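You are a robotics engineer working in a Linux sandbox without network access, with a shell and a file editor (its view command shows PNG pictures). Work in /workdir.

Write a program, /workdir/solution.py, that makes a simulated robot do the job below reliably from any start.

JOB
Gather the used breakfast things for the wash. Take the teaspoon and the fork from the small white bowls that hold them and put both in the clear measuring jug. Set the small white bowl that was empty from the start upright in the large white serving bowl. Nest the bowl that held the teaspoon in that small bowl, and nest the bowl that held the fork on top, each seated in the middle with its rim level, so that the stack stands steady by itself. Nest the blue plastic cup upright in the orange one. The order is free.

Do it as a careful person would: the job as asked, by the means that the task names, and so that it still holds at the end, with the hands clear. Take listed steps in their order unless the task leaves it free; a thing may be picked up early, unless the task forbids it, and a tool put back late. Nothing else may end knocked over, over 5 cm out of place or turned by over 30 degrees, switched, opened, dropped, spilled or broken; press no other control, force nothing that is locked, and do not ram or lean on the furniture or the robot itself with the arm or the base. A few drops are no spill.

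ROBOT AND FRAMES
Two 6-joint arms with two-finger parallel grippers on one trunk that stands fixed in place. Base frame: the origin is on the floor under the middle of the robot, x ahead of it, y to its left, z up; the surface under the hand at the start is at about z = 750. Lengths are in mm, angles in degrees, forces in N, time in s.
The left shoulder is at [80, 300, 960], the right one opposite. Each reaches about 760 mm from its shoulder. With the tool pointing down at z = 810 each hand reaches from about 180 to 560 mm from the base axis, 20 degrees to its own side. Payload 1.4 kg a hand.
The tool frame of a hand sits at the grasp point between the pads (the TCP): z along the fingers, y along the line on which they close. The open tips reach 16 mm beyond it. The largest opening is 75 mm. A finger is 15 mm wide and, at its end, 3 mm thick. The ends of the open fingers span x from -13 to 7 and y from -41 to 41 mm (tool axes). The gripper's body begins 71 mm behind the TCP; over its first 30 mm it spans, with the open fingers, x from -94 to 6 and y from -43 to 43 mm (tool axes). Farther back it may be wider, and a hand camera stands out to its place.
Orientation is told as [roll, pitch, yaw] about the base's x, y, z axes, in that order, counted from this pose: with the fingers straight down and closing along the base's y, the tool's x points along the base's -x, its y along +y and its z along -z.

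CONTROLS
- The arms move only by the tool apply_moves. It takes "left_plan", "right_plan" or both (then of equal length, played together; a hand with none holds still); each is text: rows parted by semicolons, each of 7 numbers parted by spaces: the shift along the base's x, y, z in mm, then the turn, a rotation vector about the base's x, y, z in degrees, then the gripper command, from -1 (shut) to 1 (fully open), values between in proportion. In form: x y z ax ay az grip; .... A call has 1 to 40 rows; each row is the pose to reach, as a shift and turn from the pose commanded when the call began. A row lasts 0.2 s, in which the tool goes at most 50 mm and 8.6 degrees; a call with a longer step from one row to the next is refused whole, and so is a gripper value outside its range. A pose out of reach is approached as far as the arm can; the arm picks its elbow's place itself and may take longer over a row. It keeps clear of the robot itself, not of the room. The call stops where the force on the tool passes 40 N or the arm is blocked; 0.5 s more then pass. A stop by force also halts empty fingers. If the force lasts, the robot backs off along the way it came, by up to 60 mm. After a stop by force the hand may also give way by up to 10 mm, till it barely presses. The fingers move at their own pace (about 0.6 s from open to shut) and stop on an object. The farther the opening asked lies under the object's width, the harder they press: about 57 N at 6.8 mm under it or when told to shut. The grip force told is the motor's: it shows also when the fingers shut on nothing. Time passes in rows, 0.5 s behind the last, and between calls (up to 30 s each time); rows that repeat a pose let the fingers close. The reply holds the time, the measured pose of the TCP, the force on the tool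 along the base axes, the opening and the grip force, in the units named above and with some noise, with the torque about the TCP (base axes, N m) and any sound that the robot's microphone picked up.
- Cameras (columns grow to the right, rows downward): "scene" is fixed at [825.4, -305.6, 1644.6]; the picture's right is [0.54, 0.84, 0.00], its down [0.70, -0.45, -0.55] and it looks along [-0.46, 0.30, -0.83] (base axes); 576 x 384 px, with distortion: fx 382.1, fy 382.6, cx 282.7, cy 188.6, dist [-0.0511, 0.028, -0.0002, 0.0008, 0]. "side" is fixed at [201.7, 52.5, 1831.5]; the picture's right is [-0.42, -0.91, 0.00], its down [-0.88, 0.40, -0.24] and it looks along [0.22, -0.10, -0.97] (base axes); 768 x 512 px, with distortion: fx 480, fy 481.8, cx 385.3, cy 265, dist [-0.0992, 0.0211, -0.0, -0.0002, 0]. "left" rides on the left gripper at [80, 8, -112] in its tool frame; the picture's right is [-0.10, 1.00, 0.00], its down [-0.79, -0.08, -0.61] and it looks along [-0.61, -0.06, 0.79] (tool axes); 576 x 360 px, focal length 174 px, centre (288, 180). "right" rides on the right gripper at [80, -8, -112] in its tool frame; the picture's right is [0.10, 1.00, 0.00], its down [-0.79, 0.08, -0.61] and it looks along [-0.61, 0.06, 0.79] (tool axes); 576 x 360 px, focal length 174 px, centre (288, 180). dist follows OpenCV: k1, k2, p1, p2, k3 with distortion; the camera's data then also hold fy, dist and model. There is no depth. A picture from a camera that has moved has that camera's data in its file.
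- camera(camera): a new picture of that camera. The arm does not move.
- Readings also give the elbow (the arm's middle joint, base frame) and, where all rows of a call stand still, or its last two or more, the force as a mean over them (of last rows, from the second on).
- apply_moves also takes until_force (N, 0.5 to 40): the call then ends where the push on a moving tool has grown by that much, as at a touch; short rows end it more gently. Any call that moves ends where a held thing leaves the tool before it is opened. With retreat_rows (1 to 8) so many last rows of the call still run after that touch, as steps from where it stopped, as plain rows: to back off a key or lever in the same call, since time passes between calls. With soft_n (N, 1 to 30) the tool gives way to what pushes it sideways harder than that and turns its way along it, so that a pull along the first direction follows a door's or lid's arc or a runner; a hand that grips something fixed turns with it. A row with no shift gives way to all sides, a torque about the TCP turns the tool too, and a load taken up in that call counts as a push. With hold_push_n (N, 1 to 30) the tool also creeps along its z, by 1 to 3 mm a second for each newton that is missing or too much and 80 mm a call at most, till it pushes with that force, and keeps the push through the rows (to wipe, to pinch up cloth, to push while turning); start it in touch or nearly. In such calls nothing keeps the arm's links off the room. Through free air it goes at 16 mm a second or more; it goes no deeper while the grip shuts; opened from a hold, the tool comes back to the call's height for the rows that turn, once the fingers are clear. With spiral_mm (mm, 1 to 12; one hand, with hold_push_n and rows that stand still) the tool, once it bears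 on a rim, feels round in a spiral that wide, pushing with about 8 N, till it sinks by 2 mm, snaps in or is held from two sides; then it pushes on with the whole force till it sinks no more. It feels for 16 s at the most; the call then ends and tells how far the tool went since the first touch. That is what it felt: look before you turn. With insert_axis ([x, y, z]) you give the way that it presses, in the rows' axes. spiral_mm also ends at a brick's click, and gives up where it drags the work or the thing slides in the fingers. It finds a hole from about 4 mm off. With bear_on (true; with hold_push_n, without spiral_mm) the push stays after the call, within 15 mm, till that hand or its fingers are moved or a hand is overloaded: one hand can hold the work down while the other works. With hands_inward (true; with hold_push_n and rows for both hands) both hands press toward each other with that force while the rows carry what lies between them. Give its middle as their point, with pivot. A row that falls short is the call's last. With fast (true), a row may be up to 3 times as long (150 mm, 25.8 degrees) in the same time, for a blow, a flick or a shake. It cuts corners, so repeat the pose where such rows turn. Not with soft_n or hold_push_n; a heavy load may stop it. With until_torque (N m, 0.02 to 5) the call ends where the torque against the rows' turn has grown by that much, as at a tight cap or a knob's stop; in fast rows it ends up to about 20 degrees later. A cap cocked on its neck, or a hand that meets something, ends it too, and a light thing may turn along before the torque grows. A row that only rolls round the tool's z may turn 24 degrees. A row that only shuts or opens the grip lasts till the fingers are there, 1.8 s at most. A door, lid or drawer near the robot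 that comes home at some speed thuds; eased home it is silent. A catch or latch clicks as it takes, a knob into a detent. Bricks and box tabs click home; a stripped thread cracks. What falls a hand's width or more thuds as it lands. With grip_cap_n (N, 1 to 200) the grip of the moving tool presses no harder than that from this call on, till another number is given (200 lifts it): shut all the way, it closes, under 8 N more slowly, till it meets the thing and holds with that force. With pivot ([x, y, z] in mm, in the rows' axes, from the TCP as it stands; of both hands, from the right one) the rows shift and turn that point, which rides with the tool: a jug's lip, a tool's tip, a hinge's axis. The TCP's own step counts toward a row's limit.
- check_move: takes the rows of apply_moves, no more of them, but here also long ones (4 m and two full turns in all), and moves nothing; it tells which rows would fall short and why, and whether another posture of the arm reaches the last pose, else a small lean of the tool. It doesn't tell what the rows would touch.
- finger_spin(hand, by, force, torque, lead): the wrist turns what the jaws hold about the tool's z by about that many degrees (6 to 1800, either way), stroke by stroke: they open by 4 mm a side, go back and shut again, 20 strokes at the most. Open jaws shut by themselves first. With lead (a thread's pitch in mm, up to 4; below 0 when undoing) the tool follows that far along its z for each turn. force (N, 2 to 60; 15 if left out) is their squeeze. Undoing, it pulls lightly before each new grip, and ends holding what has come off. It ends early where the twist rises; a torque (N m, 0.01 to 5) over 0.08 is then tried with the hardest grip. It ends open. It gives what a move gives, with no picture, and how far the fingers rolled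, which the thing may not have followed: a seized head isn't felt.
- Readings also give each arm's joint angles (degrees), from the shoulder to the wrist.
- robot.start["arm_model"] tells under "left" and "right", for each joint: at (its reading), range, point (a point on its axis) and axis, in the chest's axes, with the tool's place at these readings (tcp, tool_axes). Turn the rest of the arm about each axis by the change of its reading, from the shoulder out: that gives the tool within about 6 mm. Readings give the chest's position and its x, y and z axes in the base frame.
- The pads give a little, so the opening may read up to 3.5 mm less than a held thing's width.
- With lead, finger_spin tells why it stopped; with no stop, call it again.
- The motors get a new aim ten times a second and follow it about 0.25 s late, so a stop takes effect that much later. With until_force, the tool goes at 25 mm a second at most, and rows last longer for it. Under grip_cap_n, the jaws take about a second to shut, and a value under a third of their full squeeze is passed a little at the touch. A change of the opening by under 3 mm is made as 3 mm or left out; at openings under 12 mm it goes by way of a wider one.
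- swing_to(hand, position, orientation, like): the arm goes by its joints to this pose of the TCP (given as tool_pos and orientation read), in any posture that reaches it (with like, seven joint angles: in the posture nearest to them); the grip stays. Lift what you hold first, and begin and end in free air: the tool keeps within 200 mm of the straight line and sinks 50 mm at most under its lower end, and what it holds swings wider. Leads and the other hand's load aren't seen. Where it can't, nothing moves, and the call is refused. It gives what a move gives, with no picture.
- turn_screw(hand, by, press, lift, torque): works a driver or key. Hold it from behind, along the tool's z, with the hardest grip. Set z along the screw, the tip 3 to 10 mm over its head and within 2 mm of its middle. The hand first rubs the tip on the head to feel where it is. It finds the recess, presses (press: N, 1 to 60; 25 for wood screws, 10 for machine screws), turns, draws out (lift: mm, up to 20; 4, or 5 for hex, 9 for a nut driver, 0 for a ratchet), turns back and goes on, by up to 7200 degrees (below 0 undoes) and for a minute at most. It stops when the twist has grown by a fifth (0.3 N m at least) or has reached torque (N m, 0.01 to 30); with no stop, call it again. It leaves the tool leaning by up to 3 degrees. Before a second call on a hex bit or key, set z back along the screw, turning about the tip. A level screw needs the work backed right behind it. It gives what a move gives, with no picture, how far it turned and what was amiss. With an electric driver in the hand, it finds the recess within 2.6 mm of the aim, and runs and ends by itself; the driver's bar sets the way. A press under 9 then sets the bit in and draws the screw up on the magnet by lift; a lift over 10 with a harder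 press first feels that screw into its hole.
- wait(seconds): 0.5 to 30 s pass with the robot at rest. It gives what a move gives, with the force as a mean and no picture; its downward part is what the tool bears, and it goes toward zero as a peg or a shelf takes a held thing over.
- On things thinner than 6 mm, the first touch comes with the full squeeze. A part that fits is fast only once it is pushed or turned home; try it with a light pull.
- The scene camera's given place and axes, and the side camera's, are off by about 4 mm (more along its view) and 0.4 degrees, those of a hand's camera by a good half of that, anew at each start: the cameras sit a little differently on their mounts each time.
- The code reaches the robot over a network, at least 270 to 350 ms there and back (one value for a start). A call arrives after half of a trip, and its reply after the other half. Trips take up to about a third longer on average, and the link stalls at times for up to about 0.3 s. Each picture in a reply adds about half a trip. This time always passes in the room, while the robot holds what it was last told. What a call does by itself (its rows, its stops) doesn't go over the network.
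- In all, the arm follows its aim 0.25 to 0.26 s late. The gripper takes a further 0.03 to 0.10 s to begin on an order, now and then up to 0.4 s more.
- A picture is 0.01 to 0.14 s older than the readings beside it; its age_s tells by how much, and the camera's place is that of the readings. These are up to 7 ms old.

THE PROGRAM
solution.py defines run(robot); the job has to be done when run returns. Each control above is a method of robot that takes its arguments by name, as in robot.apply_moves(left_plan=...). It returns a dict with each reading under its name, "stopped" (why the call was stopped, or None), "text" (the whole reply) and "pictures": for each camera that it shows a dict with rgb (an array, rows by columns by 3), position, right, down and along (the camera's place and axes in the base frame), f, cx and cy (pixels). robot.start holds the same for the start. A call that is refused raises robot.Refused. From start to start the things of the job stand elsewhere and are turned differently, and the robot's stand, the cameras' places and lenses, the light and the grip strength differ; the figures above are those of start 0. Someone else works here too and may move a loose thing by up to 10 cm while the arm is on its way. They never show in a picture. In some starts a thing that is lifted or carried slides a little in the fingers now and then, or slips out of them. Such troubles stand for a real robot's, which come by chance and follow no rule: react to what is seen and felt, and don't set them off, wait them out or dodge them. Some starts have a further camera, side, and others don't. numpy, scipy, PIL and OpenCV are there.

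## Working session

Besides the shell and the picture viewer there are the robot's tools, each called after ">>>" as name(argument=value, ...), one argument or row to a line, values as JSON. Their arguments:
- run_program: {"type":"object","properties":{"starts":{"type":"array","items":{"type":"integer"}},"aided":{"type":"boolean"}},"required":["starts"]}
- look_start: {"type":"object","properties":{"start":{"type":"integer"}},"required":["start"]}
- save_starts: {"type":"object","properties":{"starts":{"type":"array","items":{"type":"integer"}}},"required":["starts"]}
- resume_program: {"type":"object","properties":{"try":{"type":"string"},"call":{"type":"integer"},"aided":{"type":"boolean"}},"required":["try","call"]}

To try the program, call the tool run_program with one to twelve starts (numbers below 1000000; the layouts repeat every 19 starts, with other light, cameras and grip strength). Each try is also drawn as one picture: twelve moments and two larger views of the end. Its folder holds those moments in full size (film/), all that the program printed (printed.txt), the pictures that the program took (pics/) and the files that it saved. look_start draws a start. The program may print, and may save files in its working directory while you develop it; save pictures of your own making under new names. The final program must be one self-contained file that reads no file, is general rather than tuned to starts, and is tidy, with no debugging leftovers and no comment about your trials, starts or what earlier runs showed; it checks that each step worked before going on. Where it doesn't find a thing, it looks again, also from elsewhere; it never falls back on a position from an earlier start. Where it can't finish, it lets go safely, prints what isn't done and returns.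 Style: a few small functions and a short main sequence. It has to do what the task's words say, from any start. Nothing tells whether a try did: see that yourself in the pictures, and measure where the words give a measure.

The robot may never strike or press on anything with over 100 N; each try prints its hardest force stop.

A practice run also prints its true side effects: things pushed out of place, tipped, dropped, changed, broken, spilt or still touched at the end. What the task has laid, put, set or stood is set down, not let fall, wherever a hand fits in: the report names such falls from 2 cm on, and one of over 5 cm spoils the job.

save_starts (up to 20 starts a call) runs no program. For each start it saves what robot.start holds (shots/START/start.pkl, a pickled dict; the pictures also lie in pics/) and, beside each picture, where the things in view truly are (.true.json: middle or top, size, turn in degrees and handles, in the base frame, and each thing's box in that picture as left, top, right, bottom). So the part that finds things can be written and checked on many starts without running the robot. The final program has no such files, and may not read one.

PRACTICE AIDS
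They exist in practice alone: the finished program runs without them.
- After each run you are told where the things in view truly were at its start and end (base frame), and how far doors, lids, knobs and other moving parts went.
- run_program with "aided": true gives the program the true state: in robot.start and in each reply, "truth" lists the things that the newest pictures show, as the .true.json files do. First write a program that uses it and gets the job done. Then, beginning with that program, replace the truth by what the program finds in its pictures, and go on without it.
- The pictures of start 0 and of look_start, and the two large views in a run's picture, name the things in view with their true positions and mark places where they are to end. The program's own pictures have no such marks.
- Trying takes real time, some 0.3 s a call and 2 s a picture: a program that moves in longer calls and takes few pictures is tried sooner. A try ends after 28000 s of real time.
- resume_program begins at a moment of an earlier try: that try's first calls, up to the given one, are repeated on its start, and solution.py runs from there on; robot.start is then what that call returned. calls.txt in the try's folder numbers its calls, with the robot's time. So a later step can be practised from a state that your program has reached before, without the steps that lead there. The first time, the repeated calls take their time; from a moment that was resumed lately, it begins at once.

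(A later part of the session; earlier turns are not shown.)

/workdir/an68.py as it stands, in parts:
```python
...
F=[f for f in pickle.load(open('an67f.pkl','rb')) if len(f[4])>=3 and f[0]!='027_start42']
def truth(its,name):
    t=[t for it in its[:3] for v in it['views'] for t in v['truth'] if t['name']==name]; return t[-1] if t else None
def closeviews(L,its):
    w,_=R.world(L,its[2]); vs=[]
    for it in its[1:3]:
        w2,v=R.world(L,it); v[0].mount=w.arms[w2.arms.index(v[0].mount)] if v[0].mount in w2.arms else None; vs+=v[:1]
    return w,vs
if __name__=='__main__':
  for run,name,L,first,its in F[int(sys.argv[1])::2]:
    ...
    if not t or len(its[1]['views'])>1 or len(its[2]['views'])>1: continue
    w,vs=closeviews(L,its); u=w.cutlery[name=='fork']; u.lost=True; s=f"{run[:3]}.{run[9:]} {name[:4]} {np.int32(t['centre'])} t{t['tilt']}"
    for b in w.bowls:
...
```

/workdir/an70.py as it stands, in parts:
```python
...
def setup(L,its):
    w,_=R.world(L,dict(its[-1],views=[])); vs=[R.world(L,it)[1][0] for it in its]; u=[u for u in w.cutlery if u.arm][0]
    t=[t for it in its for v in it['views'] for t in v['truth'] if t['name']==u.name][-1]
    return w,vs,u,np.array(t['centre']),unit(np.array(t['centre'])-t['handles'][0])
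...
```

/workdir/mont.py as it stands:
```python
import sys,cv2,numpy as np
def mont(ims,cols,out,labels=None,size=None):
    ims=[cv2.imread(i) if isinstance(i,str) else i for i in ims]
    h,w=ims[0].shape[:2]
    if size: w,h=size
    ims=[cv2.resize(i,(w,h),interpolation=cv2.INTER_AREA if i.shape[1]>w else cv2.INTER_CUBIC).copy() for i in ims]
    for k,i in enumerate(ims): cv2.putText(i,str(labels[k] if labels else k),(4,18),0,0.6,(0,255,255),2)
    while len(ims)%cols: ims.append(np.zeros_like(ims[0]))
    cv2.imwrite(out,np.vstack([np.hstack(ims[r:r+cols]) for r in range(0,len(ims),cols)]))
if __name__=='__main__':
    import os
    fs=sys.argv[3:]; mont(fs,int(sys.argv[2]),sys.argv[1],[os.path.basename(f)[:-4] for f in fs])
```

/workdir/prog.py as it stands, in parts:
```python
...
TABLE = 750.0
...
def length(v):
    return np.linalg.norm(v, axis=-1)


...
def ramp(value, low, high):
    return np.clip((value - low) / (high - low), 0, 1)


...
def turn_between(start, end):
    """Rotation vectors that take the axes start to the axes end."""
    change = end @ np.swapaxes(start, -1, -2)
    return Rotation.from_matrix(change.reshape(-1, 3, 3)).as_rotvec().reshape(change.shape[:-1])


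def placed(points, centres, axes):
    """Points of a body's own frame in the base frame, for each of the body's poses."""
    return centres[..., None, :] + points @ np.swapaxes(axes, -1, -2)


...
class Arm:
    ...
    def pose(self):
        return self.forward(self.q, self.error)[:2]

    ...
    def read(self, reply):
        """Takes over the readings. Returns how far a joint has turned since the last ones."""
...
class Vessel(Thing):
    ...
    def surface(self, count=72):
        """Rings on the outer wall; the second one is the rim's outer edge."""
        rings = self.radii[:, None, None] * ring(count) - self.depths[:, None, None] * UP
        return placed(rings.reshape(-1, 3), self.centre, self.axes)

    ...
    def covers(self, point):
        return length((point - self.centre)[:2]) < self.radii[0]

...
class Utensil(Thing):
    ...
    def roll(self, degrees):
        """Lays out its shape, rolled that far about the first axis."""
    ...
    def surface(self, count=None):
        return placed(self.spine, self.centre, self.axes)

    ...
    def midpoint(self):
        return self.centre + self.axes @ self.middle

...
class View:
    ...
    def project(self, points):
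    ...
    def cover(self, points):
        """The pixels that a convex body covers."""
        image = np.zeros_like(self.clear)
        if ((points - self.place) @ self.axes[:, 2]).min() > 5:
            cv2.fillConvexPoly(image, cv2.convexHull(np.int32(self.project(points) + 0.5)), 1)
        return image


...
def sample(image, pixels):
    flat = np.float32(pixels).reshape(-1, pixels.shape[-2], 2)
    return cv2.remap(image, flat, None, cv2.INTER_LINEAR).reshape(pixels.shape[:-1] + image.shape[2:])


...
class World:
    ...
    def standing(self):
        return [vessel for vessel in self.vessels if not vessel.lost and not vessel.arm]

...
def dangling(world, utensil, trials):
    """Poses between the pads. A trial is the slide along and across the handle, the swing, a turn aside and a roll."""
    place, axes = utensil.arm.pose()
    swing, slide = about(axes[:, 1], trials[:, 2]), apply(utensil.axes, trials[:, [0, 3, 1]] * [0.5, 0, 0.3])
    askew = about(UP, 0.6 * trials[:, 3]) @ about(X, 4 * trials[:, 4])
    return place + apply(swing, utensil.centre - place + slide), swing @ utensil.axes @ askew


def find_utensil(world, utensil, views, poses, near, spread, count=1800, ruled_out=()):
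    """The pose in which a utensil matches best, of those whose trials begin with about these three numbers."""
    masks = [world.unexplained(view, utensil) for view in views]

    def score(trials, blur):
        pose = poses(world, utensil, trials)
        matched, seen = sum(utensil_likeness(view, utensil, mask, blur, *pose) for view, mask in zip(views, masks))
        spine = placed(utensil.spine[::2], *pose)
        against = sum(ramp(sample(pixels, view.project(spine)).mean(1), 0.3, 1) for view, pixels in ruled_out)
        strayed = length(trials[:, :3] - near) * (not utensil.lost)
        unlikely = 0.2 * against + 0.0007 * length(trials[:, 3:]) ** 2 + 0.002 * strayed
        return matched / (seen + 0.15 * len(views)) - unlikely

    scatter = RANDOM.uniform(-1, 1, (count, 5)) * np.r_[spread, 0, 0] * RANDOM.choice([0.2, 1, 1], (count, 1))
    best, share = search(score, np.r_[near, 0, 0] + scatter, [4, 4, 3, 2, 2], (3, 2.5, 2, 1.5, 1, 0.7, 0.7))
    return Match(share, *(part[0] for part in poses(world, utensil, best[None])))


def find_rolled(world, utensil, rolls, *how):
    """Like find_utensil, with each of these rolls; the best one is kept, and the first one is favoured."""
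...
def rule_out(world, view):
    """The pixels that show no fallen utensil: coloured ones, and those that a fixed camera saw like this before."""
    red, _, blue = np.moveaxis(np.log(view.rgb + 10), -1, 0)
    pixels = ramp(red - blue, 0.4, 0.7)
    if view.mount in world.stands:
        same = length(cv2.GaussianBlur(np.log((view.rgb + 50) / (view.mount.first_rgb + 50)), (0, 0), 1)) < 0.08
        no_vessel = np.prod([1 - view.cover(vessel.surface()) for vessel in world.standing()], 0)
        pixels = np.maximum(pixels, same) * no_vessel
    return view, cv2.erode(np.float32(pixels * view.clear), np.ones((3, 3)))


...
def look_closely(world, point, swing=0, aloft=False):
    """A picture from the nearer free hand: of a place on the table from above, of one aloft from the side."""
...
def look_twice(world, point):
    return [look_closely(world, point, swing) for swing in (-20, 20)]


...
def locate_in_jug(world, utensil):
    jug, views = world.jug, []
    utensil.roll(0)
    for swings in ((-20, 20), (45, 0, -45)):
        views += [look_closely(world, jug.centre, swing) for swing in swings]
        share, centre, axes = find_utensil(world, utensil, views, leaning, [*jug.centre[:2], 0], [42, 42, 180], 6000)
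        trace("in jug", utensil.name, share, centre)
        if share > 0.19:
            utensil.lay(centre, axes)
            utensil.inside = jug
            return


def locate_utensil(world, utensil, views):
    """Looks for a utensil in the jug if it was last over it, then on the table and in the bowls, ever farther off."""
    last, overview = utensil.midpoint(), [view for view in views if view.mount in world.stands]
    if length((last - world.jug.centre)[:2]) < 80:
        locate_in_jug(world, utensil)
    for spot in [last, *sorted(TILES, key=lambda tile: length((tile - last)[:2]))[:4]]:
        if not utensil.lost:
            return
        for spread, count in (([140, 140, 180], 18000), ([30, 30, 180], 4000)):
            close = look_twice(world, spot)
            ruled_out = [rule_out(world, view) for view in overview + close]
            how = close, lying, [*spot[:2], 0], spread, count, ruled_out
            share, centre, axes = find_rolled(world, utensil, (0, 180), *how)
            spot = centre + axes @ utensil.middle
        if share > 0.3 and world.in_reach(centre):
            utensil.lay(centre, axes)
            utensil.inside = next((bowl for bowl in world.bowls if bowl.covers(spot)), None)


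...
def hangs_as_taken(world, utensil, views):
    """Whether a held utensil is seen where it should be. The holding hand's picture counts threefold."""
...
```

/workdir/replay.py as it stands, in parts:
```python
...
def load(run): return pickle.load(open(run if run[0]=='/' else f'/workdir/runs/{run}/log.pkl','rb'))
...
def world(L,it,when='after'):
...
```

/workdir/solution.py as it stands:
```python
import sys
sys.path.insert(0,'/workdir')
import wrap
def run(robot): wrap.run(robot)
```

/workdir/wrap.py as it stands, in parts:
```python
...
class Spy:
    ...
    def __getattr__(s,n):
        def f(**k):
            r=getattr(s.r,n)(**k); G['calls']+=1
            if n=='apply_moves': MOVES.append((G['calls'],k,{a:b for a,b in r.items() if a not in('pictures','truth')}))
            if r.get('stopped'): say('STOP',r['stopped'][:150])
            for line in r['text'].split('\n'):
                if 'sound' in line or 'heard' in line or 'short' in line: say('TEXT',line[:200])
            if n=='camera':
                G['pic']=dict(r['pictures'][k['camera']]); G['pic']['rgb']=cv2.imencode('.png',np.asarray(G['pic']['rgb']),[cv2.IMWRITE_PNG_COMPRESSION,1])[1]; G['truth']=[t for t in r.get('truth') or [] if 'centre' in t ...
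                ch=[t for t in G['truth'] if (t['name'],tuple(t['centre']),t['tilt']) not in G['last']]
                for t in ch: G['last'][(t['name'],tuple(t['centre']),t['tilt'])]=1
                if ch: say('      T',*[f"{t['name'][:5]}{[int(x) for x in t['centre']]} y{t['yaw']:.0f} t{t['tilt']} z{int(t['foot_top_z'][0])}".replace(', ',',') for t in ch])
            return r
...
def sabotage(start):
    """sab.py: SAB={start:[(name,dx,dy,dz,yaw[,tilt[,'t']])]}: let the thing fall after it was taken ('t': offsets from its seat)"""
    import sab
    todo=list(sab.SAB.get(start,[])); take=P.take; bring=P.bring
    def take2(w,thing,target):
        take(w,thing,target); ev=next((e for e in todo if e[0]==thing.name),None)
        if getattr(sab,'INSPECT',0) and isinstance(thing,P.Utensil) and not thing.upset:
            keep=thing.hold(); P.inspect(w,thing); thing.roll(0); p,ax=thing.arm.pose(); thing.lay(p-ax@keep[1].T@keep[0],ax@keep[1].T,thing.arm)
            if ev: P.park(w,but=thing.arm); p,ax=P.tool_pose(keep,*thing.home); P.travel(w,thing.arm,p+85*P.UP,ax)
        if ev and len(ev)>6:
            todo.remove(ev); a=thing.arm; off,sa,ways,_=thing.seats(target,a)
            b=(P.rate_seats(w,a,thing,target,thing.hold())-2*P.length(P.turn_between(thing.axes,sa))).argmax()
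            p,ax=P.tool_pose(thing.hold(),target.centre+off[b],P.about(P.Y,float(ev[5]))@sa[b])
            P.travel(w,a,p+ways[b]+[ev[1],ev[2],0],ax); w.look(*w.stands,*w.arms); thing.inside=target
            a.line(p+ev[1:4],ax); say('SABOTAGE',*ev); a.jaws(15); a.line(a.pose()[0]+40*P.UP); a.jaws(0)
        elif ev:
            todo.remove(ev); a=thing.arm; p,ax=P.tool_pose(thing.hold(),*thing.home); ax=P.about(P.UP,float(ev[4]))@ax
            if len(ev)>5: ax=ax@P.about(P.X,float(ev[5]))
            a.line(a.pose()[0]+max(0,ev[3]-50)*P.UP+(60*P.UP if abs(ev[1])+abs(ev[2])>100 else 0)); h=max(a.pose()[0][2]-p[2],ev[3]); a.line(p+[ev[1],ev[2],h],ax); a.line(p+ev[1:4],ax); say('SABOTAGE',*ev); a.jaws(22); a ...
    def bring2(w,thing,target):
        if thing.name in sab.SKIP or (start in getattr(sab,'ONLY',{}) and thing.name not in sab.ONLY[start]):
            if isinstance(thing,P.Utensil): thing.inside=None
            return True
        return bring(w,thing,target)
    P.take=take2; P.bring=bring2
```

View /tmp/m1.png

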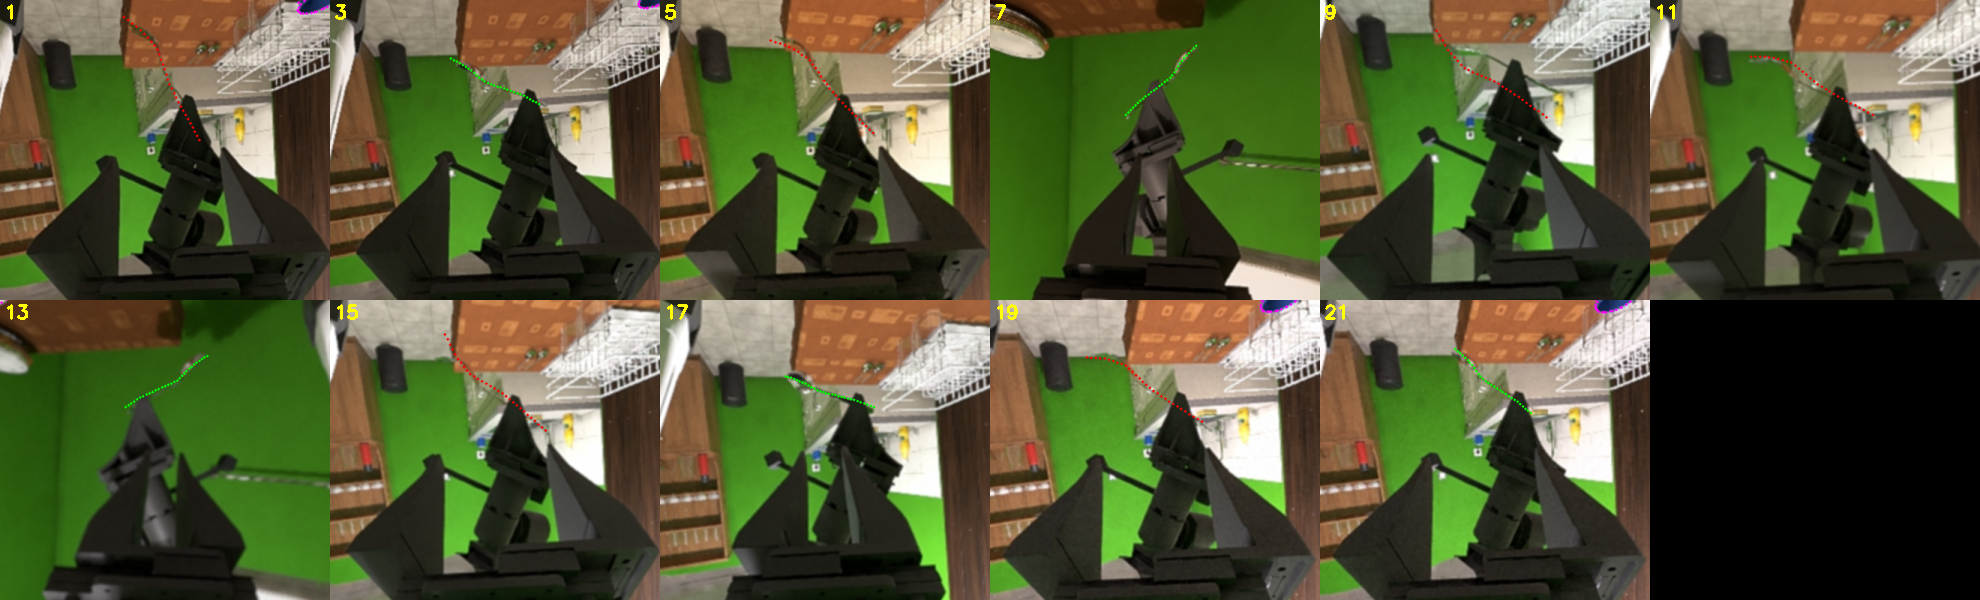

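```bash
cd /workdir; cat > an71.py <<'E'
from an70 import *
def dang(k):
    def f(world,utensil,trials): return dangling(world,utensil,trials*k)
    return f
for n,(run,l,L,its) in list(enumerate(C))[int(sys.argv[1])::2]:
    w,vs,u,c,d=setup(L,its); e=lambda centre,axes:length(centre+axes@(u.middle+np.mean([u.spine.min(0),u.spine.max(0)],0)*[0,1,1])-c)
    s=f"{n:2} {run[9:]} {u.name[:4]} e{e(u.centre,u.axes):.0f}"
    rolls=(90,-90) if u.arm.opening<4.5 else (0,180)
    for k,sp in (([2,3.3,1,1,1],[45,15,60]),):
      for V in (vs,vs[:3]):
        m=find_rolled(w,u,rolls,V,dang(np.array(k)),[0,0,0],sp,4000); sw=np.degrees(turn_between(u.axes,m.axes)@u.arm.pose()[1][:,1])
        s+=f" |z{u.spine[-1][2]:.0f} {m.share:.2f} sw{sw:.0f} sl{(m.centre-u.centre)@m.axes} e{e(*m[1:]):.0f}"
    print(s,flush=True)
E
export OMP_NUM_THREADS=1; time (python3 an71.py 0 > a.txt & python3 an71.py 1 > b.txt; wait); cat a.txt b.txt | sort -n | sed 's/  */ /g'
```

```text
 0 120 fork e6 |z15 0.29 sw-1 sl[ 1.1 -1.6 7.2] e9 |z15 0.27 sw-1 sl[ 1.8 -1.5 7.1] e10
 1 120 fork e2 |z15 0.28 sw-8 sl[ 1.3 -0.6 6. ] e4 |z-15 0.28 sw-1 sl[-27.1 0.2 -5.6] e30
 2 120 teas e8 |z7 0.29 sw-9 sl[-1. -0. 0.6] e2 |z7 0.29 sw-9 sl[-8.9 0.2 -0.2] e7
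 3 120 teas e3 |z7 0.26 sw-3 sl[1.7 0.5 4. ] e4 |z7 0.24 sw-3 sl[-7.5 -0.7 2.7] e9
 4 121 fork e8 |z-15 0.31 sw-7 sl[-0.4 -0.6 14.9] e7 |z15 0.30 sw-2 sl[16.1 -1.4 13.8] e18
 5 121 fork e4 |z15 0.28 sw-1 sl[0.7 0.1 3.1] e6 |z15 0.27 sw-1 sl[1.2 0.2 3.5] e7
 6 121 teas e5 |z7 0.43 sw-2 sl[-4.7 0.6 3. ] e2 |z7 0.40 sw-2 sl[-5.3 0.5 3.5] e2
 7 121 teas e6 |z7 0.39 sw1 sl[-2.6 0.1 2. ] e3 |z7 0.36 sw0 sl[-0.8 0.2 0.8] e5
 8 122 fork e8 |z15 0.23 sw-1 sl[ 9.7 -1. 10.8] e14 |z15 0.24 sw-1 sl[12.8 -0.9 11.1] e17
 9 122 fork e10 |z15 0.22 sw-5 sl[-13.8 2.6 -20.4] e18 |z15 0.20 sw-26 sl[-47.8 2.5 -7.8] e42
10 122 teas e5 |z7 0.22 sw-7 sl[-1.6 -0.3 1.5] e5 |z-7 0.32 sw-15 sl[-61.4 1.1 8.7] e55
11 123 fork e10 |z15 0.26 sw2 sl[10.7 -0.7 6.6] e3 |z15 0.24 sw-1 sl[21.1 -1.5 8.4] e14
12 123 fork e8 |z-15 0.31 sw-3 sl[-10.8 -0.2 1.8] e18 |z-15 0.30 sw-3 sl[-19.5 -0.2 2.5] e22
13 123 teas e7 |z7 0.37 sw2 sl[-2.5 0. 0.4] e5 |z7 0.33 sw-2 sl[-8.3 -0.4 1.4] e8
14 123 teas e9 |z7 0.34 sw5 sl[ 1.5 -0.6 -2.7] e7 |z7 0.37 sw5 sl[ 0.8 -0.7 -2.4] e8
15 124 fork e6 |z15 0.23 sw-1 sl[ 5.9 -3. 14.6] e15 |z15 0.20 sw-1 sl[ 7.5 -3.9 15. ] e17
16 124 fork e30 |z15 0.15 sw-43 sl[-39.2 -1.9 12.5] e36 |z15 0.19 sw-44 sl[-47.6 -2.8 10.9] e42
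17 124 teas e8 |z0 0.26 sw6 sl[-7.2 -1. 7.7] e4 |z0 0.27 sw5 sl[-5.8 0.9 6.8] e5
18 124 teas e2 |z-7 0.27 sw-9 sl[-50.1 -0.7 14.3] e47 |z-7 0.36 sw-9 sl[-49.8 0.2 14.5] e47
19 125 fork e12 |z15 0.26 sw0 sl[12.9 -2. 10.3] e18 |z15 0.27 sw0 sl[11.9 -2.3 10. ] e17
20 125 fork e12 |z-15 0.28 sw-4 sl[-18.9 0.2 7.7] e19 |z-15 0.29 sw-5 sl[-20.7 -0.6 8.1] e21
21 125 teas e11 |z7 0.27 sw-3 sl[-2.5 0.7 -3.9] e8 |z7 0.25 sw-4 sl[-2.7 0.3 -3.2] e8
real	1m2.637s
user	2m3.539s
sys	0m0.387s
```

```bash
cd /workdir; cat > an72.py <<'E'
# table search: raw score and ruled-out terms of the winner
from an68 import *
def prep(L,first,its):
    w,vs=closeviews(L,its); w0,v0=R.world(L,first); w1,far=R.world(L,its[0]); fixed=[]
    for v in far:
        if v.mount in w1.stands:
            k=w1.stands.index(v.mount); v.mount=w.stands[k]; v.mount.first_rgb=v0[k].rgb; fixed.append(v)
    return w,vs,fixed
if __name__=='__main__':
  done=set()
  for run,name,L,first,its in F[int(sys.argv[1])::2]:
    t=truth(its,name)
    if not t or len(its[1]['views'])>1 or len(its[2]['views'])>1 or len(first['views'])<3 or len(its[0]['views'])<3 or (run,name) in done: continue
    done.add((run,name))
    w,vs,fixed=prep(L,first,its); u=w.cutlery[name=='fork']; u.lost=True; s=f"{run[:3]}.{run[9:]} {name[:4]} {np.int32(t['centre'])}"; ro=[rule_out(w,v) for v in fixed[:1]+vs]
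    for near,spread,cnt in (([*u.midpoint()[:2],0],[140,140,180],18000),([*t['centre'][:2],t['yaw']],[10,10,8],1500)):
        u.roll(0); m=find_utensil(w,u,vs,lying,near,spread,cnt,ro); sp=placed(u.spine[::2],m.centre[None],m.axes[None]); mid=m.centre+m.axes@u.middle
        s+=f" | {m.share:.2f} "+','.join(f"{sample(px,v.project(sp)).mean():.1f}" for v,px in ro)+f" e{length(mid-t['centre']):.0f} x{mid[0]:.0f} z{mid[2]:.0f}"
    print(s,flush=True)
E
export OMP_NUM_THREADS=1; time (python3 an72.py 0 > a.txt & python3 an72.py 1 > b.txt; wait); cat a.txt b.txt | sort
```

```text
027.43 teas [437  77 807] | 0.40 0.0,0.0,0.0 e21 x442 z794 | 0.40 0.0,0.0,0.0 e21 x442 z795
027.45 fork [529 -64 761] | 0.41 0.2,0.2,0.3 e7 x530 z755 | 0.41 0.2,0.2,0.3 e7 x529 z755
027.47 teas [421 284 807] | 0.30 0.0,0.0,0.0 e14 x409 z801 | 0.29 0.0,0.0,0.0 e13 x409 z802
027.47 teas [421 284 807] | 0.34 0.0,0.0,0.0 e13 x410 z801 | 0.34 0.0,0.0,0.0 e13 x410 z801
027.50 fork [769 -13 765] | 0.30 0.5,0.1,0.2 e155 x662 z875 | 0.09 0.4,0.3,0.0 e10 x778 z761
028.53 teas [406 340 803] | 0.37 0.0,0.1,0.1 e9 x406 z795 | 0.37 0.0,0.1,0.1 e9 x406 z795
028.54 fork [ 477 -247  797] | 0.49 0.3,0.3,0.3 e9 x476 z790 | 0.49 0.3,0.3,0.3 e9 x476 z790
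028.55 teas [506  83 757] | 0.35 0.2,0.0,0.0 e13 x496 z748 | 0.35 0.2,0.0,0.0 e13 x497 z748
028.56 fork [ 446 -125  826] | 0.54 0.0,0.1,0.0 e8 x447 z818 | 0.54 0.0,0.1,0.0 e9 x447 z817
031.75 teas [430 128 801] | 0.52 0.0,0.0,0.0 e11 x433 z795 | 0.52 0.0,0.0,0.0 e11 x433 z795
031.76 teas [323 188 778] | 0.46 0.0,0.0,0.0 e15 x324 z764 | 0.46 0.0,0.0,0.0 e14 x324 z764
032.79 teas [319 174 757] | 0.24 0.1,0.0,0.1 e302 x399 z800 | 0.25 0.0,0.3,0.5 e11 x324 z749
032.79 teas [319 174 757] | 0.26 0.0,0.0,0.0 e202 x495 z817 | 0.11 0.0,0.0,0.0 e10 x323 z749
032.80 fork [574 -32 836] | 0.30 0.4,0.1,0.0 e153 x632 z878 | 0.15 0.1,0.1,0.2 e63 x582 z897
032.80 teas [557 -39 806] | 0.31 0.3,0.3,0.3 e109 x609 z893 | 0.09 0.0,0.0,0.0 e48 x549 z837
032.82 fork [ 440 -248  810] | 0.44 0.0,0.3,0.0 e38 x477 z808 | 0.41 0.0,0.2,0.0 e9 x439 z803
033.79 teas [360 158 806] | 0.39 0.0,0.0,0.0 e108 x275 z748 | 0.20 0.0,0.0,0.0 e10 x367 z804
033.83 fork [415 -75 813] | 0.49 0.2,0.0,0.0 e11 x418 z803 | 0.48 0.2,0.0,0.0 e11 x418 z803
033.84 teas [ 462 -112  757] | 0.45 0.0,0.0,0.0 e9 x466 z749 | 0.45 0.0,0.0,0.0 e10 x466 z749
033.85 fork [474 -84 810] | 0.47 0.0,0.0,0.0 e8 x479 z804 | 0.47 0.0,0.0,0.0 e9 x479 z803
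033.86 teas [408 -82 800] | 0.36 0.0,0.0,0.0 e9 x406 z791 | 0.35 0.0,0.0,0.0 e9 x406 z792
041.120 fork [ 398 -229  810] | 0.45 0.1,0.3,0.0 e12 x401 z800 | 0.44 0.1,0.3,0.0 e12 x402 z800
041.120 teas [379 -71 815] | 0.53 0.0,0.0,0.0 e8 x380 z807 | 0.53 0.0,0.0,0.1 e7 x380 z809
041.121 fork [395 -79 811] | 0.46 0.0,0.0,0.0 e11 x398 z803 | 0.46 0.0,0.0,0.0 e10 x398 z802
041.121 teas [396 118 800] | 0.47 0.0,0.1,0.0 e5 x398 z795 | 0.47 0.0,0.1,0.0 e4 x398 z796
041.122 fork [ 322 -275  811] | 0.48 0.1,0.1,0.1 e8 x321 z819 | 0.48 0.1,0.1,0.1 e8 x321 z818
041.122 teas [312 -86 798] | 0.29 0.2,0.0,0.0 e121 x216 z747 | 0.30 0.0,0.0,0.0 e7 x309 z792
041.122 teas [312 -86 798] | 0.29 0.3,0.2,0.0 e129 x198 z744 | 0.19 0.0,0.0,0.0 e7 x308 z795
041.123 fork [448 -74 812] | 0.50 0.0,0.0,0.0 e15 x455 z800 | 0.50 0.0,0.0,0.0 e15 x455 z800
041.123 teas [431  58 798] | 0.32 0.0,0.1,0.1 e10 x436 z790 | 0.32 0.0,0.1,0.1 e11 x436 z789
041.124 fork [ 388 -316  805] | 0.46 0.1,0.3,0.2 e7 x385 z808 | 0.46 0.2,0.3,0.2 e8 x385 z808
041.124 teas [376 -32 799] | 0.40 0.0,0.0,0.0 e5 x376 z794 | 0.40 0.0,0.0,0.0 e5 x376 z795
041.125 fork [ 473 -186  810] | 0.48 0.0,0.0,0.0 e14 x468 z801 | 0.48 0.0,0.0,0.0 e15 x469 z801
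041.125 teas [414 -36 798] | 0.21 0.3,0.3,0.0 e129 x304 z746 | 0.17 0.0,0.0,0.0 e13 x407 z793
real	3m56.730s
user	7m45.910s
sys	0m0.363s
```

```bash
cd /workdir; python3 - <<'E'
s=open('prog.py').read()
def rep(a,b,n=1):
    global s
    assert s.count(a)==n,(a,s.count(a)); s=s.replace(a,b)
rep("return length((point - self.centre)[:2]) < self.radii[0]","return length((point - self.centre)[..., :2]) < self.radii[0]")
rep('''def find_utensil(world, utensil, views, poses, near, spread, count=1800, ruled_out=()):''','''def find_utensil(world, utensil, views, poses, near, spread, count=1800, odds=lambda centres, axes: 0):''')
rep('''        spine = placed(utensil.spine[::2], *pose)
        against = sum(ramp(sample(pixels, view.project(spine)).mean(1), 0.3, 1) for view, pixels in ruled_out)
        strayed = length(trials[:, :3] - near) * (not utensil.lost)
        unlikely = 0.2 * against + 0.0007 * length(trials[:, 3:]) ** 2 + 0.002 * strayed
        return matched / (seen + 0.15 * len(views)) - unlikely
''','''        strayed = length(trials[:, :3] - near) * (not utensil.lost)
        unlikely = 0.0007 * length(trials[:, 3:]) ** 2 + 0.002 * strayed
        return matched / (seen + 0.15 * len(views)) + odds(*pose) - unlikely
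''')
rep('''    """The pixels that show no fallen utensil: coloured ones, and those that a fixed camera saw like this before."""
    red, _, blue = np.moveaxis(np.log(view.rgb + 10), -1, 0)
    pixels = ramp(red - blue, 0.4, 0.7)
    if view.mount in world.stands:
        same = length(cv2.GaussianBlur(np.log((view.rgb + 50) / (view.mount.first_rgb + 50)), (0, 0), 1)) < 0.08
        no_vessel = np.prod([1 - view.cover(vessel.surface()) for vessel in world.standing()], 0)
        pixels = np.maximum(pixels, same) * no_vessel
    return view, cv2.erode(np.float32(pixels * view.clear), np.ones((3, 3)))
''','''    """The pixels that show no fallen utensil: outside the vessels, all but new grey streaks on the brown table."""
    red, _, blue = np.moveaxis(np.log(view.rgb + 10), -1, 0)
    vessels = np.max([view.cover(vessel.surface()) for vessel in world.standing()], 0)
    streaks = cv2.morphologyEx(np.maximum(ramp(red - blue, 0.4, 0.7), vessels), cv2.MORPH_BLACKHAT, np.ones((25, 25)))
    if view.mount in world.stands:
        streaks *= length(cv2.GaussianBlur(np.log((view.rgb + 50) / (view.mount.first_rgb + 50)), (0, 0), 1)) > 0.08
    return cv2.erode((1 - streaks) * (1 - vessels) * view.clear, np.ones((3, 3)))


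def landing_odds(world, utensil, views):
    """A function that rates poses of a fallen utensil: better in a small bowl, worse high up or where ruled out."""
    ruled_out = {view: rule_out(world, view) for view in views}

    def odds(centres, axes):
        spine = placed(utensil.spine[::2], centres, axes)
        against = sum(ramp(sample(ruled_out[view], view.project(spine)).mean(1), 0.3, 1) for view in views)
        in_bowl = np.any([bowl.covers(spine.mean(1)) for bowl in world.bowls], 0)
        return 0.08 * in_bowl - 0.2 * (against + (spine[..., 2].mean(1) > TABLE + 100))

    return odds
''')
rep('''            ruled_out = [rule_out(world, view) for view in overview + close]
            how = close, lying, [*spot[:2], 0], spread, count, ruled_out
''','''            how = close, lying, [*spot[:2], 0], spread, count, landing_odds(world, utensil, overview + close)
''')
rep('''    jug, views = world.jug, []
    utensil.roll(0)
    for swings in ((-20, 20), (45, 0, -45)):
        views += [look_closely(world, jug.centre, swing) for swing in swings]
''','''    """Looks whether a utensil leans in the jug. A fainter match will do if it was let go inside it."""
    jug, least = world.jug, 0.15 if utensil.inside is world.jug else 0.21
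    utensil.roll(0)
    for swings in ((-20, 20), (-45, 45)):
        views = [look_closely(world, jug.centre, swing) for swing in swings]
''')
rep("        if share > 0.19:\n","        if share > least:\n")
open('prog.py','w').write(s)
E
python3 build.py
cat > an72.py <<'E'
from an68 import *
def prep(L,first,its):
    w,vs=closeviews(L,its); w0,v0=R.world(L,first); w1,far=R.world(L,its[0]); fixed=[]
    for v in far:
        if v.mount in w1.stands:
            k=w1.stands.index(v.mount); v.mount=w.stands[k]; v.mount.first_rgb=v0[k].rgb; fixed.append(v)
    return w,vs,fixed
if __name__=='__main__':
  done=set()
  for run,name,L,first,its in F[int(sys.argv[1])::2]:
    t=truth(its,name)
    if not t or len(its[1]['views'])>1 or len(its[2]['views'])>1 or len(first['views'])<3 or len(its[0]['views'])<3 or (run,name) in done: continue
    if run[:3]=='041' and name=='fork' or run[4:] in('start47','start43','start56','start75','start83','start85'): continue
    done.add((run,name))
    w,vs,fixed=prep(L,first,its); u=w.cutlery[name=='fork']; u.lost=True; s=f"{run[:3]}.{run[9:]} {name[:4]} {np.int32(t['centre'])}"; odds=landing_odds(w,u,fixed[:1]+vs)
    for near,spread,cnt in (([*u.midpoint()[:2],0],[140,140,180],18000),([*t['centre'][:2],t['yaw']],[10,10,8],1500)):
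        u.roll(0); m=find_utensil(w,u,vs,lying,near,spread,cnt,odds); mid=m.centre+m.axes@u.middle
        s+=f" | {m.share:.2f} odds {odds(m.centre[None],m.axes[None])[0]:.2f} e{length(mid-t['centre']):.0f} x{mid[0]:.0f} z{mid[2]:.0f}"
    print(s,flush=True)
E
export OMP_NUM_THREADS=1; time (python3 an72.py 0 > a.txt & python3 an72.py 1 > b.txt; wait); cat a.txt b.txt | sort
cat > an73.py <<'E'
import replay as R, prog as P, numpy as np, pickle, sys
from prog import *
out=[]
for run,L,it in pickle.load(open('an63.pkl','rb'))[int(sys.argv[1])::2]:
    w,views=R.world(L,it); u=[u for u in w.cutlery if u.arm][0]; rec=[]; P.trace=lambda *a:rec.append(a)
    ok=hangs_as_taken(w,u,views)
    if rec[0][2]<0.25 or rec[0][3]>10: print(f"{run[:3]}.{run[9:]} {u.name[:4]} o{u.arm.opening} {rec[0][2]:.2f} {rec[0][3]:.0f} {ok:d}",end=' | ')
E
python3 an73.py 0 > a.txt & python3 an73.py 1 > b.txt; wait; cat a.txt b.txt
```

```text
1365 lines, longest 120
027.45 fork [529 -64 761] | 0.41 odds 0.00 e7 x530 z755 | 0.41 odds 0.00 e7 x529 z755
027.50 fork [769 -13 765] | 0.25 odds -0.01 e58 x781 z796 | 0.12 odds -0.04 e10 x766 z762
028.53 teas [406 340 803] | 0.45 odds 0.08 e9 x406 z795 | 0.45 odds 0.08 e9 x406 z795
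028.54 fork [ 477 -247  797] | 0.50 odds 0.00 e10 x476 z788 | 0.50 odds 0.00 e10 x476 z789
028.55 teas [506  83 757] | 0.35 odds 0.00 e13 x497 z748 | 0.35 odds 0.00 e13 x497 z748
031.76 teas [323 188 778] | 0.46 odds 0.00 e15 x324 z764 | 0.46 odds 0.00 e15 x324 z764
032.79 teas [319 174 757] | 0.26 odds 0.00 e197 x494 z821 | 0.11 odds 0.00 e10 x322 z749
032.79 teas [319 174 757] | 0.32 odds 0.08 e302 x399 z800 | 0.25 odds -0.07 e11 x324 z748
032.80 fork [574 -32 836] | 0.26 odds 0.08 e166 x415 z814 | -0.04 odds -0.20 e67 x573 z897
032.80 teas [557 -39 806] | 0.30 odds 0.08 e160 x402 z800 | 0.09 odds 0.00 e48 x548 z837
032.82 fork [ 440 -248  810] | 0.49 odds 0.08 e9 x439 z803 | 0.48 odds 0.08 e11 x438 z802
033.79 teas [360 158 806] | 0.38 odds -0.01 e108 x275 z748 | 0.22 odds 0.08 e31 x370 z795
033.84 teas [ 462 -112  757] | 0.45 odds 0.00 e11 x466 z747 | 0.45 odds 0.00 e10 x466 z748
033.86 teas [408 -82 800] | 0.44 odds 0.08 e9 x406 z792 | 0.43 odds 0.08 e9 x406 z791
041.120 teas [379 -71 815] | 0.61 odds 0.08 e7 x380 z808 | 0.61 odds 0.08 e8 x380 z808
041.121 teas [396 118 800] | 0.55 odds 0.08 e4 x398 z796 | 0.55 odds 0.08 e5 x398 z796
041.122 teas [312 -86 798] | 0.27 odds 0.08 e24 x311 z795 | 0.26 odds 0.08 e7 x308 z794
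041.122 teas [312 -86 798] | 0.39 odds 0.08 e8 x309 z791 | 0.39 odds 0.08 e8 x309 z791
041.123 teas [431  58 798] | 0.40 odds 0.08 e11 x436 z789 | 0.40 odds 0.08 e11 x436 z789
041.124 teas [376 -32 799] | 0.48 odds 0.08 e4 x376 z795 | 0.48 odds 0.08 e5 x376 z794
041.125 teas [414 -36 798] | 0.26 odds 0.08 e47 x446 z811 | 0.25 odds 0.08 e13 x406 z794
027.43 teas o1.5 0.28 13 1 | 027.50 teas o7.8 0.42 10 1 | 029.57 teas o1.4 0.19 2 0 | 029.58 teas o1.5 0.23 9 1 | 029.60 teas o2.1 0.25 5 1 | 030.65 teas o7.6 0.35 10 1 | 030.68 teas o1.4 0.18 3 0 | 030.69 teas o2.2 0.17 2 0 | 031.76 teas o1.8 0.19 7 0 | 035.90 teas o1.6 0.20 6 0 | 036.102 teas o2.1 0.23 7 1 | 027.50 fork o5.9 0.17 7 0 | 031.75 teas o2.9 0.24 2 1 | 033.85 fork o8.5 0.24 9 1 | 034.92 teas o7.0 0.38 12 1 | real	2m23.837s
user	4m7.058s
sys	0m0.315s
```

```bash
cd /workdir; python3 - <<'E'
s=open('prog.py').read()
def rep(a,b,n=1):
    global s
    assert s.count(a)==n,(a,s.count(a)); s=s.replace(a,b)
rep("return 0.08 * in_bowl","return 0.04 * in_bowl")
rep('''        for spread, count in (([140, 140, 180], 18000), ([30, 30, 180], 4000)):
            close = look_twice(world, spot)
''','''        close = []
        for spread, count in (([140, 140, 180], 18000), ([30, 30, 180], 4000)):
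            close += look_twice(world, spot)
''')
open('prog.py','w').write(s)
w=open('wrap.py').read()
w=w.replace("""            r=getattr(s.r,n)(**k); G['calls']+=1
""","""            import sab
            if G['calls']>getattr(sab,'CAP',900): raise RuntimeError('cap')
            r=getattr(s.r,n)(**k); G['calls']+=1
""")
open('wrap.py','w').write(w)
E
cat > sab.py <<'E'
SKIP=[]
CAP=300
SAB={122:[("teaspoon",-20,-10,85,20,-30)],
125:[("teaspoon",-10,15,120,-10,-15)],
124:[("fork",-10,-25,70,-30,40)],
126:[("fork",10,-20,50,20,-50)],
127:[("teaspoon",70,60,130,0,0)]}
ONLY={k:[v[0][0]] for k,v in SAB.items()}
E
python3 build.py; python3 build.py dev; sed -n '/^def locate_in_jug/,/^def track_utensil/p' prog.py
```

```text
1366 lines, longest 120
def locate_in_jug(world, utensil):
    """Looks whether a utensil leans in the jug. A fainter match will do if it was let go inside it."""
    jug, least = world.jug, 0.15 if utensil.inside is world.jug else 0.21
    utensil.roll(0)
    for swings in ((-20, 20), (-45, 45)):
        views = [look_closely(world, jug.centre, swing) for swing in swings]
        share, centre, axes = find_utensil(world, utensil, views, leaning, [*jug.centre[:2], 0], [42, 42, 180], 6000)
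        trace("in jug", utensil.name, share, centre)
        if share > least:
            utensil.lay(centre, axes)
            utensil.inside = jug
            return


def locate_utensil(world, utensil, views):
    """Looks for a utensil in the jug if it was last over it, then on the table and in the bowls, ever farther off."""
    last, overview = utensil.midpoint(), [view for view in views if view.mount in world.stands]
    if length((last - world.jug.centre)[:2]) < 80:
        locate_in_jug(world, utensil)
    for spot in [last, *sorted(TILES, key=lambda tile: length((tile - last)[:2]))[:4]]:
        if not utensil.lost:
            return
        close = []
        for spread, count in (([140, 140, 180], 18000), ([30, 30, 180], 4000)):
            close += look_twice(world, spot)
            how = close, lying, [*spot[:2], 0], spread, count, landing_odds(world, utensil, overview + close)
            share, centre, axes = find_rolled(world, utensil, (0, 180), *how)
            spot = centre + axes @ utensil.middle
        if share > 0.3 and world.in_reach(centre):
            utensil.lay(centre, axes)
            utensil.inside = next((bowl for bowl in world.bowls if bowl.covers(spot)), None)


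def track_utensil(world, utensil, views):
```

>>> run_program(
  starts=[122,125,124,126,127],
  aided=true,
)

```text
start 122: the program ran to its end; ended at 385 s after 189 calls; force stops 0; side effects: none; picture: runs/042_start122/film.png
truly, at the start (base frame, mm): teaspoon middle [330.0, -71.0, 814.0], turned -90.0 degrees; measuring jug middle [504.0, -192.0, 822.0], turned -89.0 degrees; fork middle [350.0, -280.0, 828.0], turned -90.0 degrees; cereal bowl middle [330.0, 140.0, 784.0], turned -90.0 degrees; serving bowl middle [550.0, 150.0, 800.0], turned -90.0 degrees; cereal bowl middle [330.0, -70.0, 784.0], turned -90.0 degrees; cereal bowl top [330.0, 140.0, 758.0], turned -90.0 degrees; cereal bowl middle [350.0, -280.0, 784.0], turned -90.0 degrees; bowl top [330.0, -70.0, 758.0], turned -90.0 degrees; plastic cup middle [485.0, -414.0, 800.0], turned -116.0 degrees; plastic beaker top [607.0, -338.0, 754.0], turned -98.0 degrees; plastic cup middle [607.0, -338.0, 800.0], turned -98.0 degrees; tumbler middle [560.0, -575.0, 796.0], turned -90.0 degrees; hanging loop middle [704.0, -104.0, 753.0]; microfibre cloth middle [665.0, -36.0, 768.0], its own corners [[556.0, -4.0, 755.0], [665.0, -40.0, 753.0], [713.0, -77.0, 753.0], [667.0, -40.0, 791.0]], 31% lying open; tumbler middle [572.0, -668.0, 796.0], turned -90.0 degrees
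truly, at the end (base frame, mm): teaspoon middle [509.0, -175.0, 805.0], turned -101.0 degrees; measuring jug middle [504.0, -192.0, 822.0], turned -89.0 degrees; fork middle [350.0, -280.0, 828.0], turned -90.0 degrees; cereal bowl middle [330.0, 140.0, 784.0], turned -90.0 degrees; serving bowl middle [550.0, 150.0, 800.0], turned -90.0 degrees; cereal bowl middle [332.0, -70.0, 784.0], turned -87.0 degrees; cereal bowl top [330.0, 140.0, 758.0], turned -90.0 degrees; cereal bowl middle [350.0, -280.0, 784.0], turned -90.0 degrees; bowl top [332.0, -70.0, 758.0], turned -87.0 degrees; plastic cup middle [485.0, -414.0, 800.0], turned -116.0 degrees; plastic beaker top [607.0, -338.0, 754.0], turned -98.0 degrees; plastic cup middle [607.0, -338.0, 800.0], turned -98.0 degrees
calls 189 BAD 1 stops 0 | 75  teaspoon is not in the fingers

start 125: the program ran to its end; ended at 511 s after 221 calls; force stops 0; side effects: none; picture: runs/042_start125/film.png
truly, at the start (base frame, mm): teaspoon middle [430.0, -21.0, 814.0], turned -90.0 degrees; measuring jug middle [610.0, -95.0, 822.0], turned -90.0 degrees; fork middle [450.0, -230.0, 828.0], turned -90.0 degrees; cereal bowl middle [430.0, 190.0, 784.0], turned -90.0 degrees; serving bowl middle [650.0, 200.0, 800.0], turned -90.0 degrees; cereal bowl middle [430.0, -20.0, 784.0], turned -90.0 degrees; cereal bowl top [430.0, 190.0, 758.0], turned -90.0 degrees; cereal bowl middle [450.0, -230.0, 784.0], turned -90.0 degrees; bowl top [430.0, -20.0, 758.0], turned -90.0 degrees; plastic cup middle [570.0, -454.0, 800.0], turned 86.0 degrees; plastic beaker top [641.0, -236.0, 754.0], turned -89.0 degrees; plastic cup middle [641.0, -236.0, 800.0], turned -89.0 degrees; tumbler middle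 [660.0, -525.0, 796.0], turned -90.0 degrees; tumbler middle [672.0, -618.0, 796.0], turned -90.0 degrees
truly, at the end (base frame, mm): teaspoon middle [618.0, -82.0, 806.0], turned 100.0 degrees; measuring jug middle [610.0, -95.0, 822.0], turned -90.0 degrees; fork middle [450.0, -230.0, 828.0], turned -90.0 degrees; cereal bowl middle [430.0, 190.0, 784.0], turned -90.0 degrees; serving bowl middle [650.0, 200.0, 800.0], turned -90.0 degrees; cereal bowl middle [426.0, -17.0, 784.0], turned -100.0 degrees; cereal bowl top [430.0, 190.0, 758.0], turned -90.0 degrees; cereal bowl middle [450.0, -230.0, 784.0], turned -90.0 degrees; bowl top [426.0, -17.0, 758.0], turned -100.0 degrees; plastic cup middle [570.0, -454.0, 800.0], turned 86.0 degrees; plastic beaker top [641.0, -236.0, 754.0], turned -89.0 degrees
calls 221 BAD 0 stops 0 | 81  teaspoon is not in the fingers

start 124: the program ran to its end; ended at 336 s after 173 calls; force stops 0; side effects: none; picture: runs/042_start124/film.png
truly, at the start (base frame, mm): teaspoon middle [380.0, -71.0, 814.0], turned -90.0 degrees; measuring jug middle [552.0, -104.0, 822.0], turned 92.0 degrees; fork middle [400.0, -280.0, 828.0], turned -90.0 degrees; cereal bowl middle [380.0, 140.0, 784.0], turned -90.0 degrees; serving bowl middle [600.0, 150.0, 800.0], turned -90.0 degrees; cereal bowl middle [380.0, -70.0, 784.0], turned -90.0 degrees; cereal bowl top [380.0, 140.0, 758.0], turned -90.0 degrees; cereal bowl middle [400.0, -280.0, 784.0], turned -90.0 degrees; bowl top [380.0, -70.0, 758.0], turned -90.0 degrees; plastic cup middle [538.0, -326.0, 800.0], turned 53.0 degrees; plastic beaker top [670.0, -280.0, 754.0], turned -90.0 degrees; plastic cup middle [670.0, -280.0, 800.0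], turned -90.0 degrees; tumbler middle [610.0, -575.0, 796.0], turned -90.0 degrees; hanging loop middle [754.0, -104.0, 753.0]; microfibre cloth middle [715.0, -36.0, 768.0], its own corners [[606.0, -4.0, 755.0], [715.0, -40.0, 753.0], [763.0, -77.0, 753.0], [717.0, -40.0, 791.0]], 31% lying open; tumbler middle [622.0, -668.0, 796.0], turned -90.0 degrees
truly, at the end (base frame, mm): teaspoon middle [380.0, -71.0, 814.0], turned -90.0 degrees; measuring jug middle [552.0, -104.0, 822.0], turned 92.0 degrees; fork middle [570.0, -109.0, 837.0], turned -155.0 degrees; cereal bowl middle [380.0, 140.0, 784.0], turned -90.0 degrees; serving bowl middle [600.0, 150.0, 800.0], turned -90.0 degrees; cereal bowl middle [380.0, -70.0, 784.0], turned -90.0 degrees; cereal bowl top [380.0, 140.0, 758.0], turned -90.0 degrees; cereal bowl middle [400.0, -280.0, 784.0], turned -90.0 degrees; bowl top [380.0, -70.0, 758.0], turned -90.0 degrees; plastic cup middle [538.0, -326.0, 800.0], turned 53.0 degrees; plastic beaker top [670.0, -280.0, 754.0], turned -90.0 degrees
calls 173 BAD 1 stops 0 | 75  fork is not in the fingers

start 126: the program ran to its end; ended at 376 s after 198 calls; force stops 0; side effects: none; picture: runs/042_start126/film.png
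truly, at the start (base frame, mm): teaspoon middle [430.0, -21.0, 814.0], turned -90.0 degrees; measuring jug middle [642.0, -111.0, 822.0], turned 171.0 degrees; fork middle [450.0, -230.0, 828.0], turned -90.0 degrees; cereal bowl middle [430.0, 190.0, 784.0], turned -90.0 degrees; serving bowl middle [650.0, 200.0, 800.0], turned -90.0 degrees; cereal bowl middle [430.0, -20.0, 784.0], turned -90.0 degrees; cereal bowl top [430.0, 190.0, 758.0], turned -90.0 degrees; cereal bowl middle [450.0, -230.0, 784.0], turned -90.0 degrees; bowl top [430.0, -20.0, 758.0], turned -90.0 degrees; plastic cup middle [583.0, -243.0, 800.0], turned -15.0 degrees; plastic beaker top [711.0, -272.0, 754.0], turned 96.0 degrees; plastic cup middle [711.0, -272.0, 800.0], turned 96.0 degrees; tumbler middle [660.0, -525.0, 796.0], turned -90.0 degrees; tumbler middle [672.0, -618.0, 796.0], turned -90.0 degrees
truly, at the end (base frame, mm): teaspoon middle [430.0, -21.0, 814.0], turned -90.0 degrees; measuring jug middle [642.0, -111.0, 822.0], turned 171.0 degrees; fork middle [667.0, -109.0, 835.0], turned -153.0 degrees; cereal bowl middle [430.0, 190.0, 784.0], turned -90.0 degrees; serving bowl middle [650.0, 200.0, 800.0], turned -90.0 degrees; cereal bowl middle [430.0, -20.0, 784.0], turned -90.0 degrees; cereal bowl top [430.0, 190.0, 758.0], turned -90.0 degrees; cereal bowl middle [450.0, -230.0, 784.0], turned -90.0 degrees; bowl top [430.0, -20.0, 758.0], turned -90.0 degrees; plastic cup middle [583.0, -243.0, 800.0], turned -15.0 degrees; plastic beaker top [711.0, -272.0, 754.0], turned 96.0 degrees
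calls 198 BAD 0 stops 0 | 80  fork is not in the fingers 105  fork is not where it was

start 127: the program ran to its end; ended at 247 s after 124 calls; force stops 0; side effects: none; picture: runs/042_start127/film.png
truly, at the start (base frame, mm): teaspoon middle [330.0, -71.0, 814.0], turned -90.0 degrees; measuring jug middle [494.0, -94.0, 822.0], turned 80.0 degrees; fork middle [350.0, -280.0, 828.0], turned -90.0 degrees; cereal bowl middle [330.0, 140.0, 784.0], turned -90.0 degrees; serving bowl middle [550.0, 150.0, 800.0], turned -90.0 degrees; cereal bowl middle [330.0, -70.0, 784.0], turned -90.0 degrees; cereal bowl top [330.0, 140.0, 758.0], turned -90.0 degrees; cereal bowl middle [350.0, -280.0, 784.0], turned -90.0 degrees; bowl top [330.0, -70.0, 758.0], turned -90.0 degrees; plastic cup middle [581.0, -390.0, 800.0], turned -116.0 degrees; plastic beaker top [498.0, -270.0, 754.0], turned 40.0 degrees; plastic cup middle [498.0, -270.0, 800.0], turned 40.0 degrees; tumbler middle [560.0, -575.0, 796.0], turned -90.0 degrees; hanging loop middle [704.0, -104.0, 753.0]; microfibre cloth middle [665.0, -36.0, 768.0], its own corners [[556.0, -4.0, 755.0], [665.0, -40.0, 753.0], [713.0, -77.0, 753.0], [667.0, -40.0, 791.0]], 31% lying open; tumbler middle [572.0, -668.0, 796.0], turned -90.0 degrees
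truly, at the end (base frame, mm): teaspoon middle [375.0, -47.0, 804.0], turned -167.0 degrees; measuring jug middle [494.0, -94.0, 822.0], turned 80.0 degrees; fork middle [350.0, -280.0, 828.0], turned -90.0 degrees; cereal bowl middle [330.0, 140.0, 784.0], turned -90.0 degrees; serving bowl middle [550.0, 150.0, 800.0], turned -90.0 degrees; cereal bowl middle [330.0, -70.0, 784.0], turned -91.0 degrees; cereal bowl top [330.0, 140.0, 758.0], turned -90.0 degrees; cereal bowl middle [350.0, -280.0, 784.0], turned -90.0 degrees; bowl top [330.0, -70.0, 758.0], turned -91.0 degrees; plastic cup middle [581.0, -390.0, 800.0], turned -116.0 degrees; plastic beaker top [498.0, -270.0, 754.0], turned 40.0 degrees; plastic cup middle [498.0, -270.0, 800.0], turned 40.0 degrees
Not done: the teaspoon into the jug.
Not done: the teaspoon's bowl into the empty bowl.
Not done: the fork's bowl into the teaspoon's bowl.
calls 124 BAD 0 stops 0 | 75  teaspoon is not in the fingers 92  teaspoon is out of reach 97  teaspoon is out of reach 100  teaspoon is out of reach 103  teaspoon is out of reach 106  teaspoon is out of reach 109  teaspoon is out of reach 112  teaspoon is out of reach 115  teaspoon is
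```

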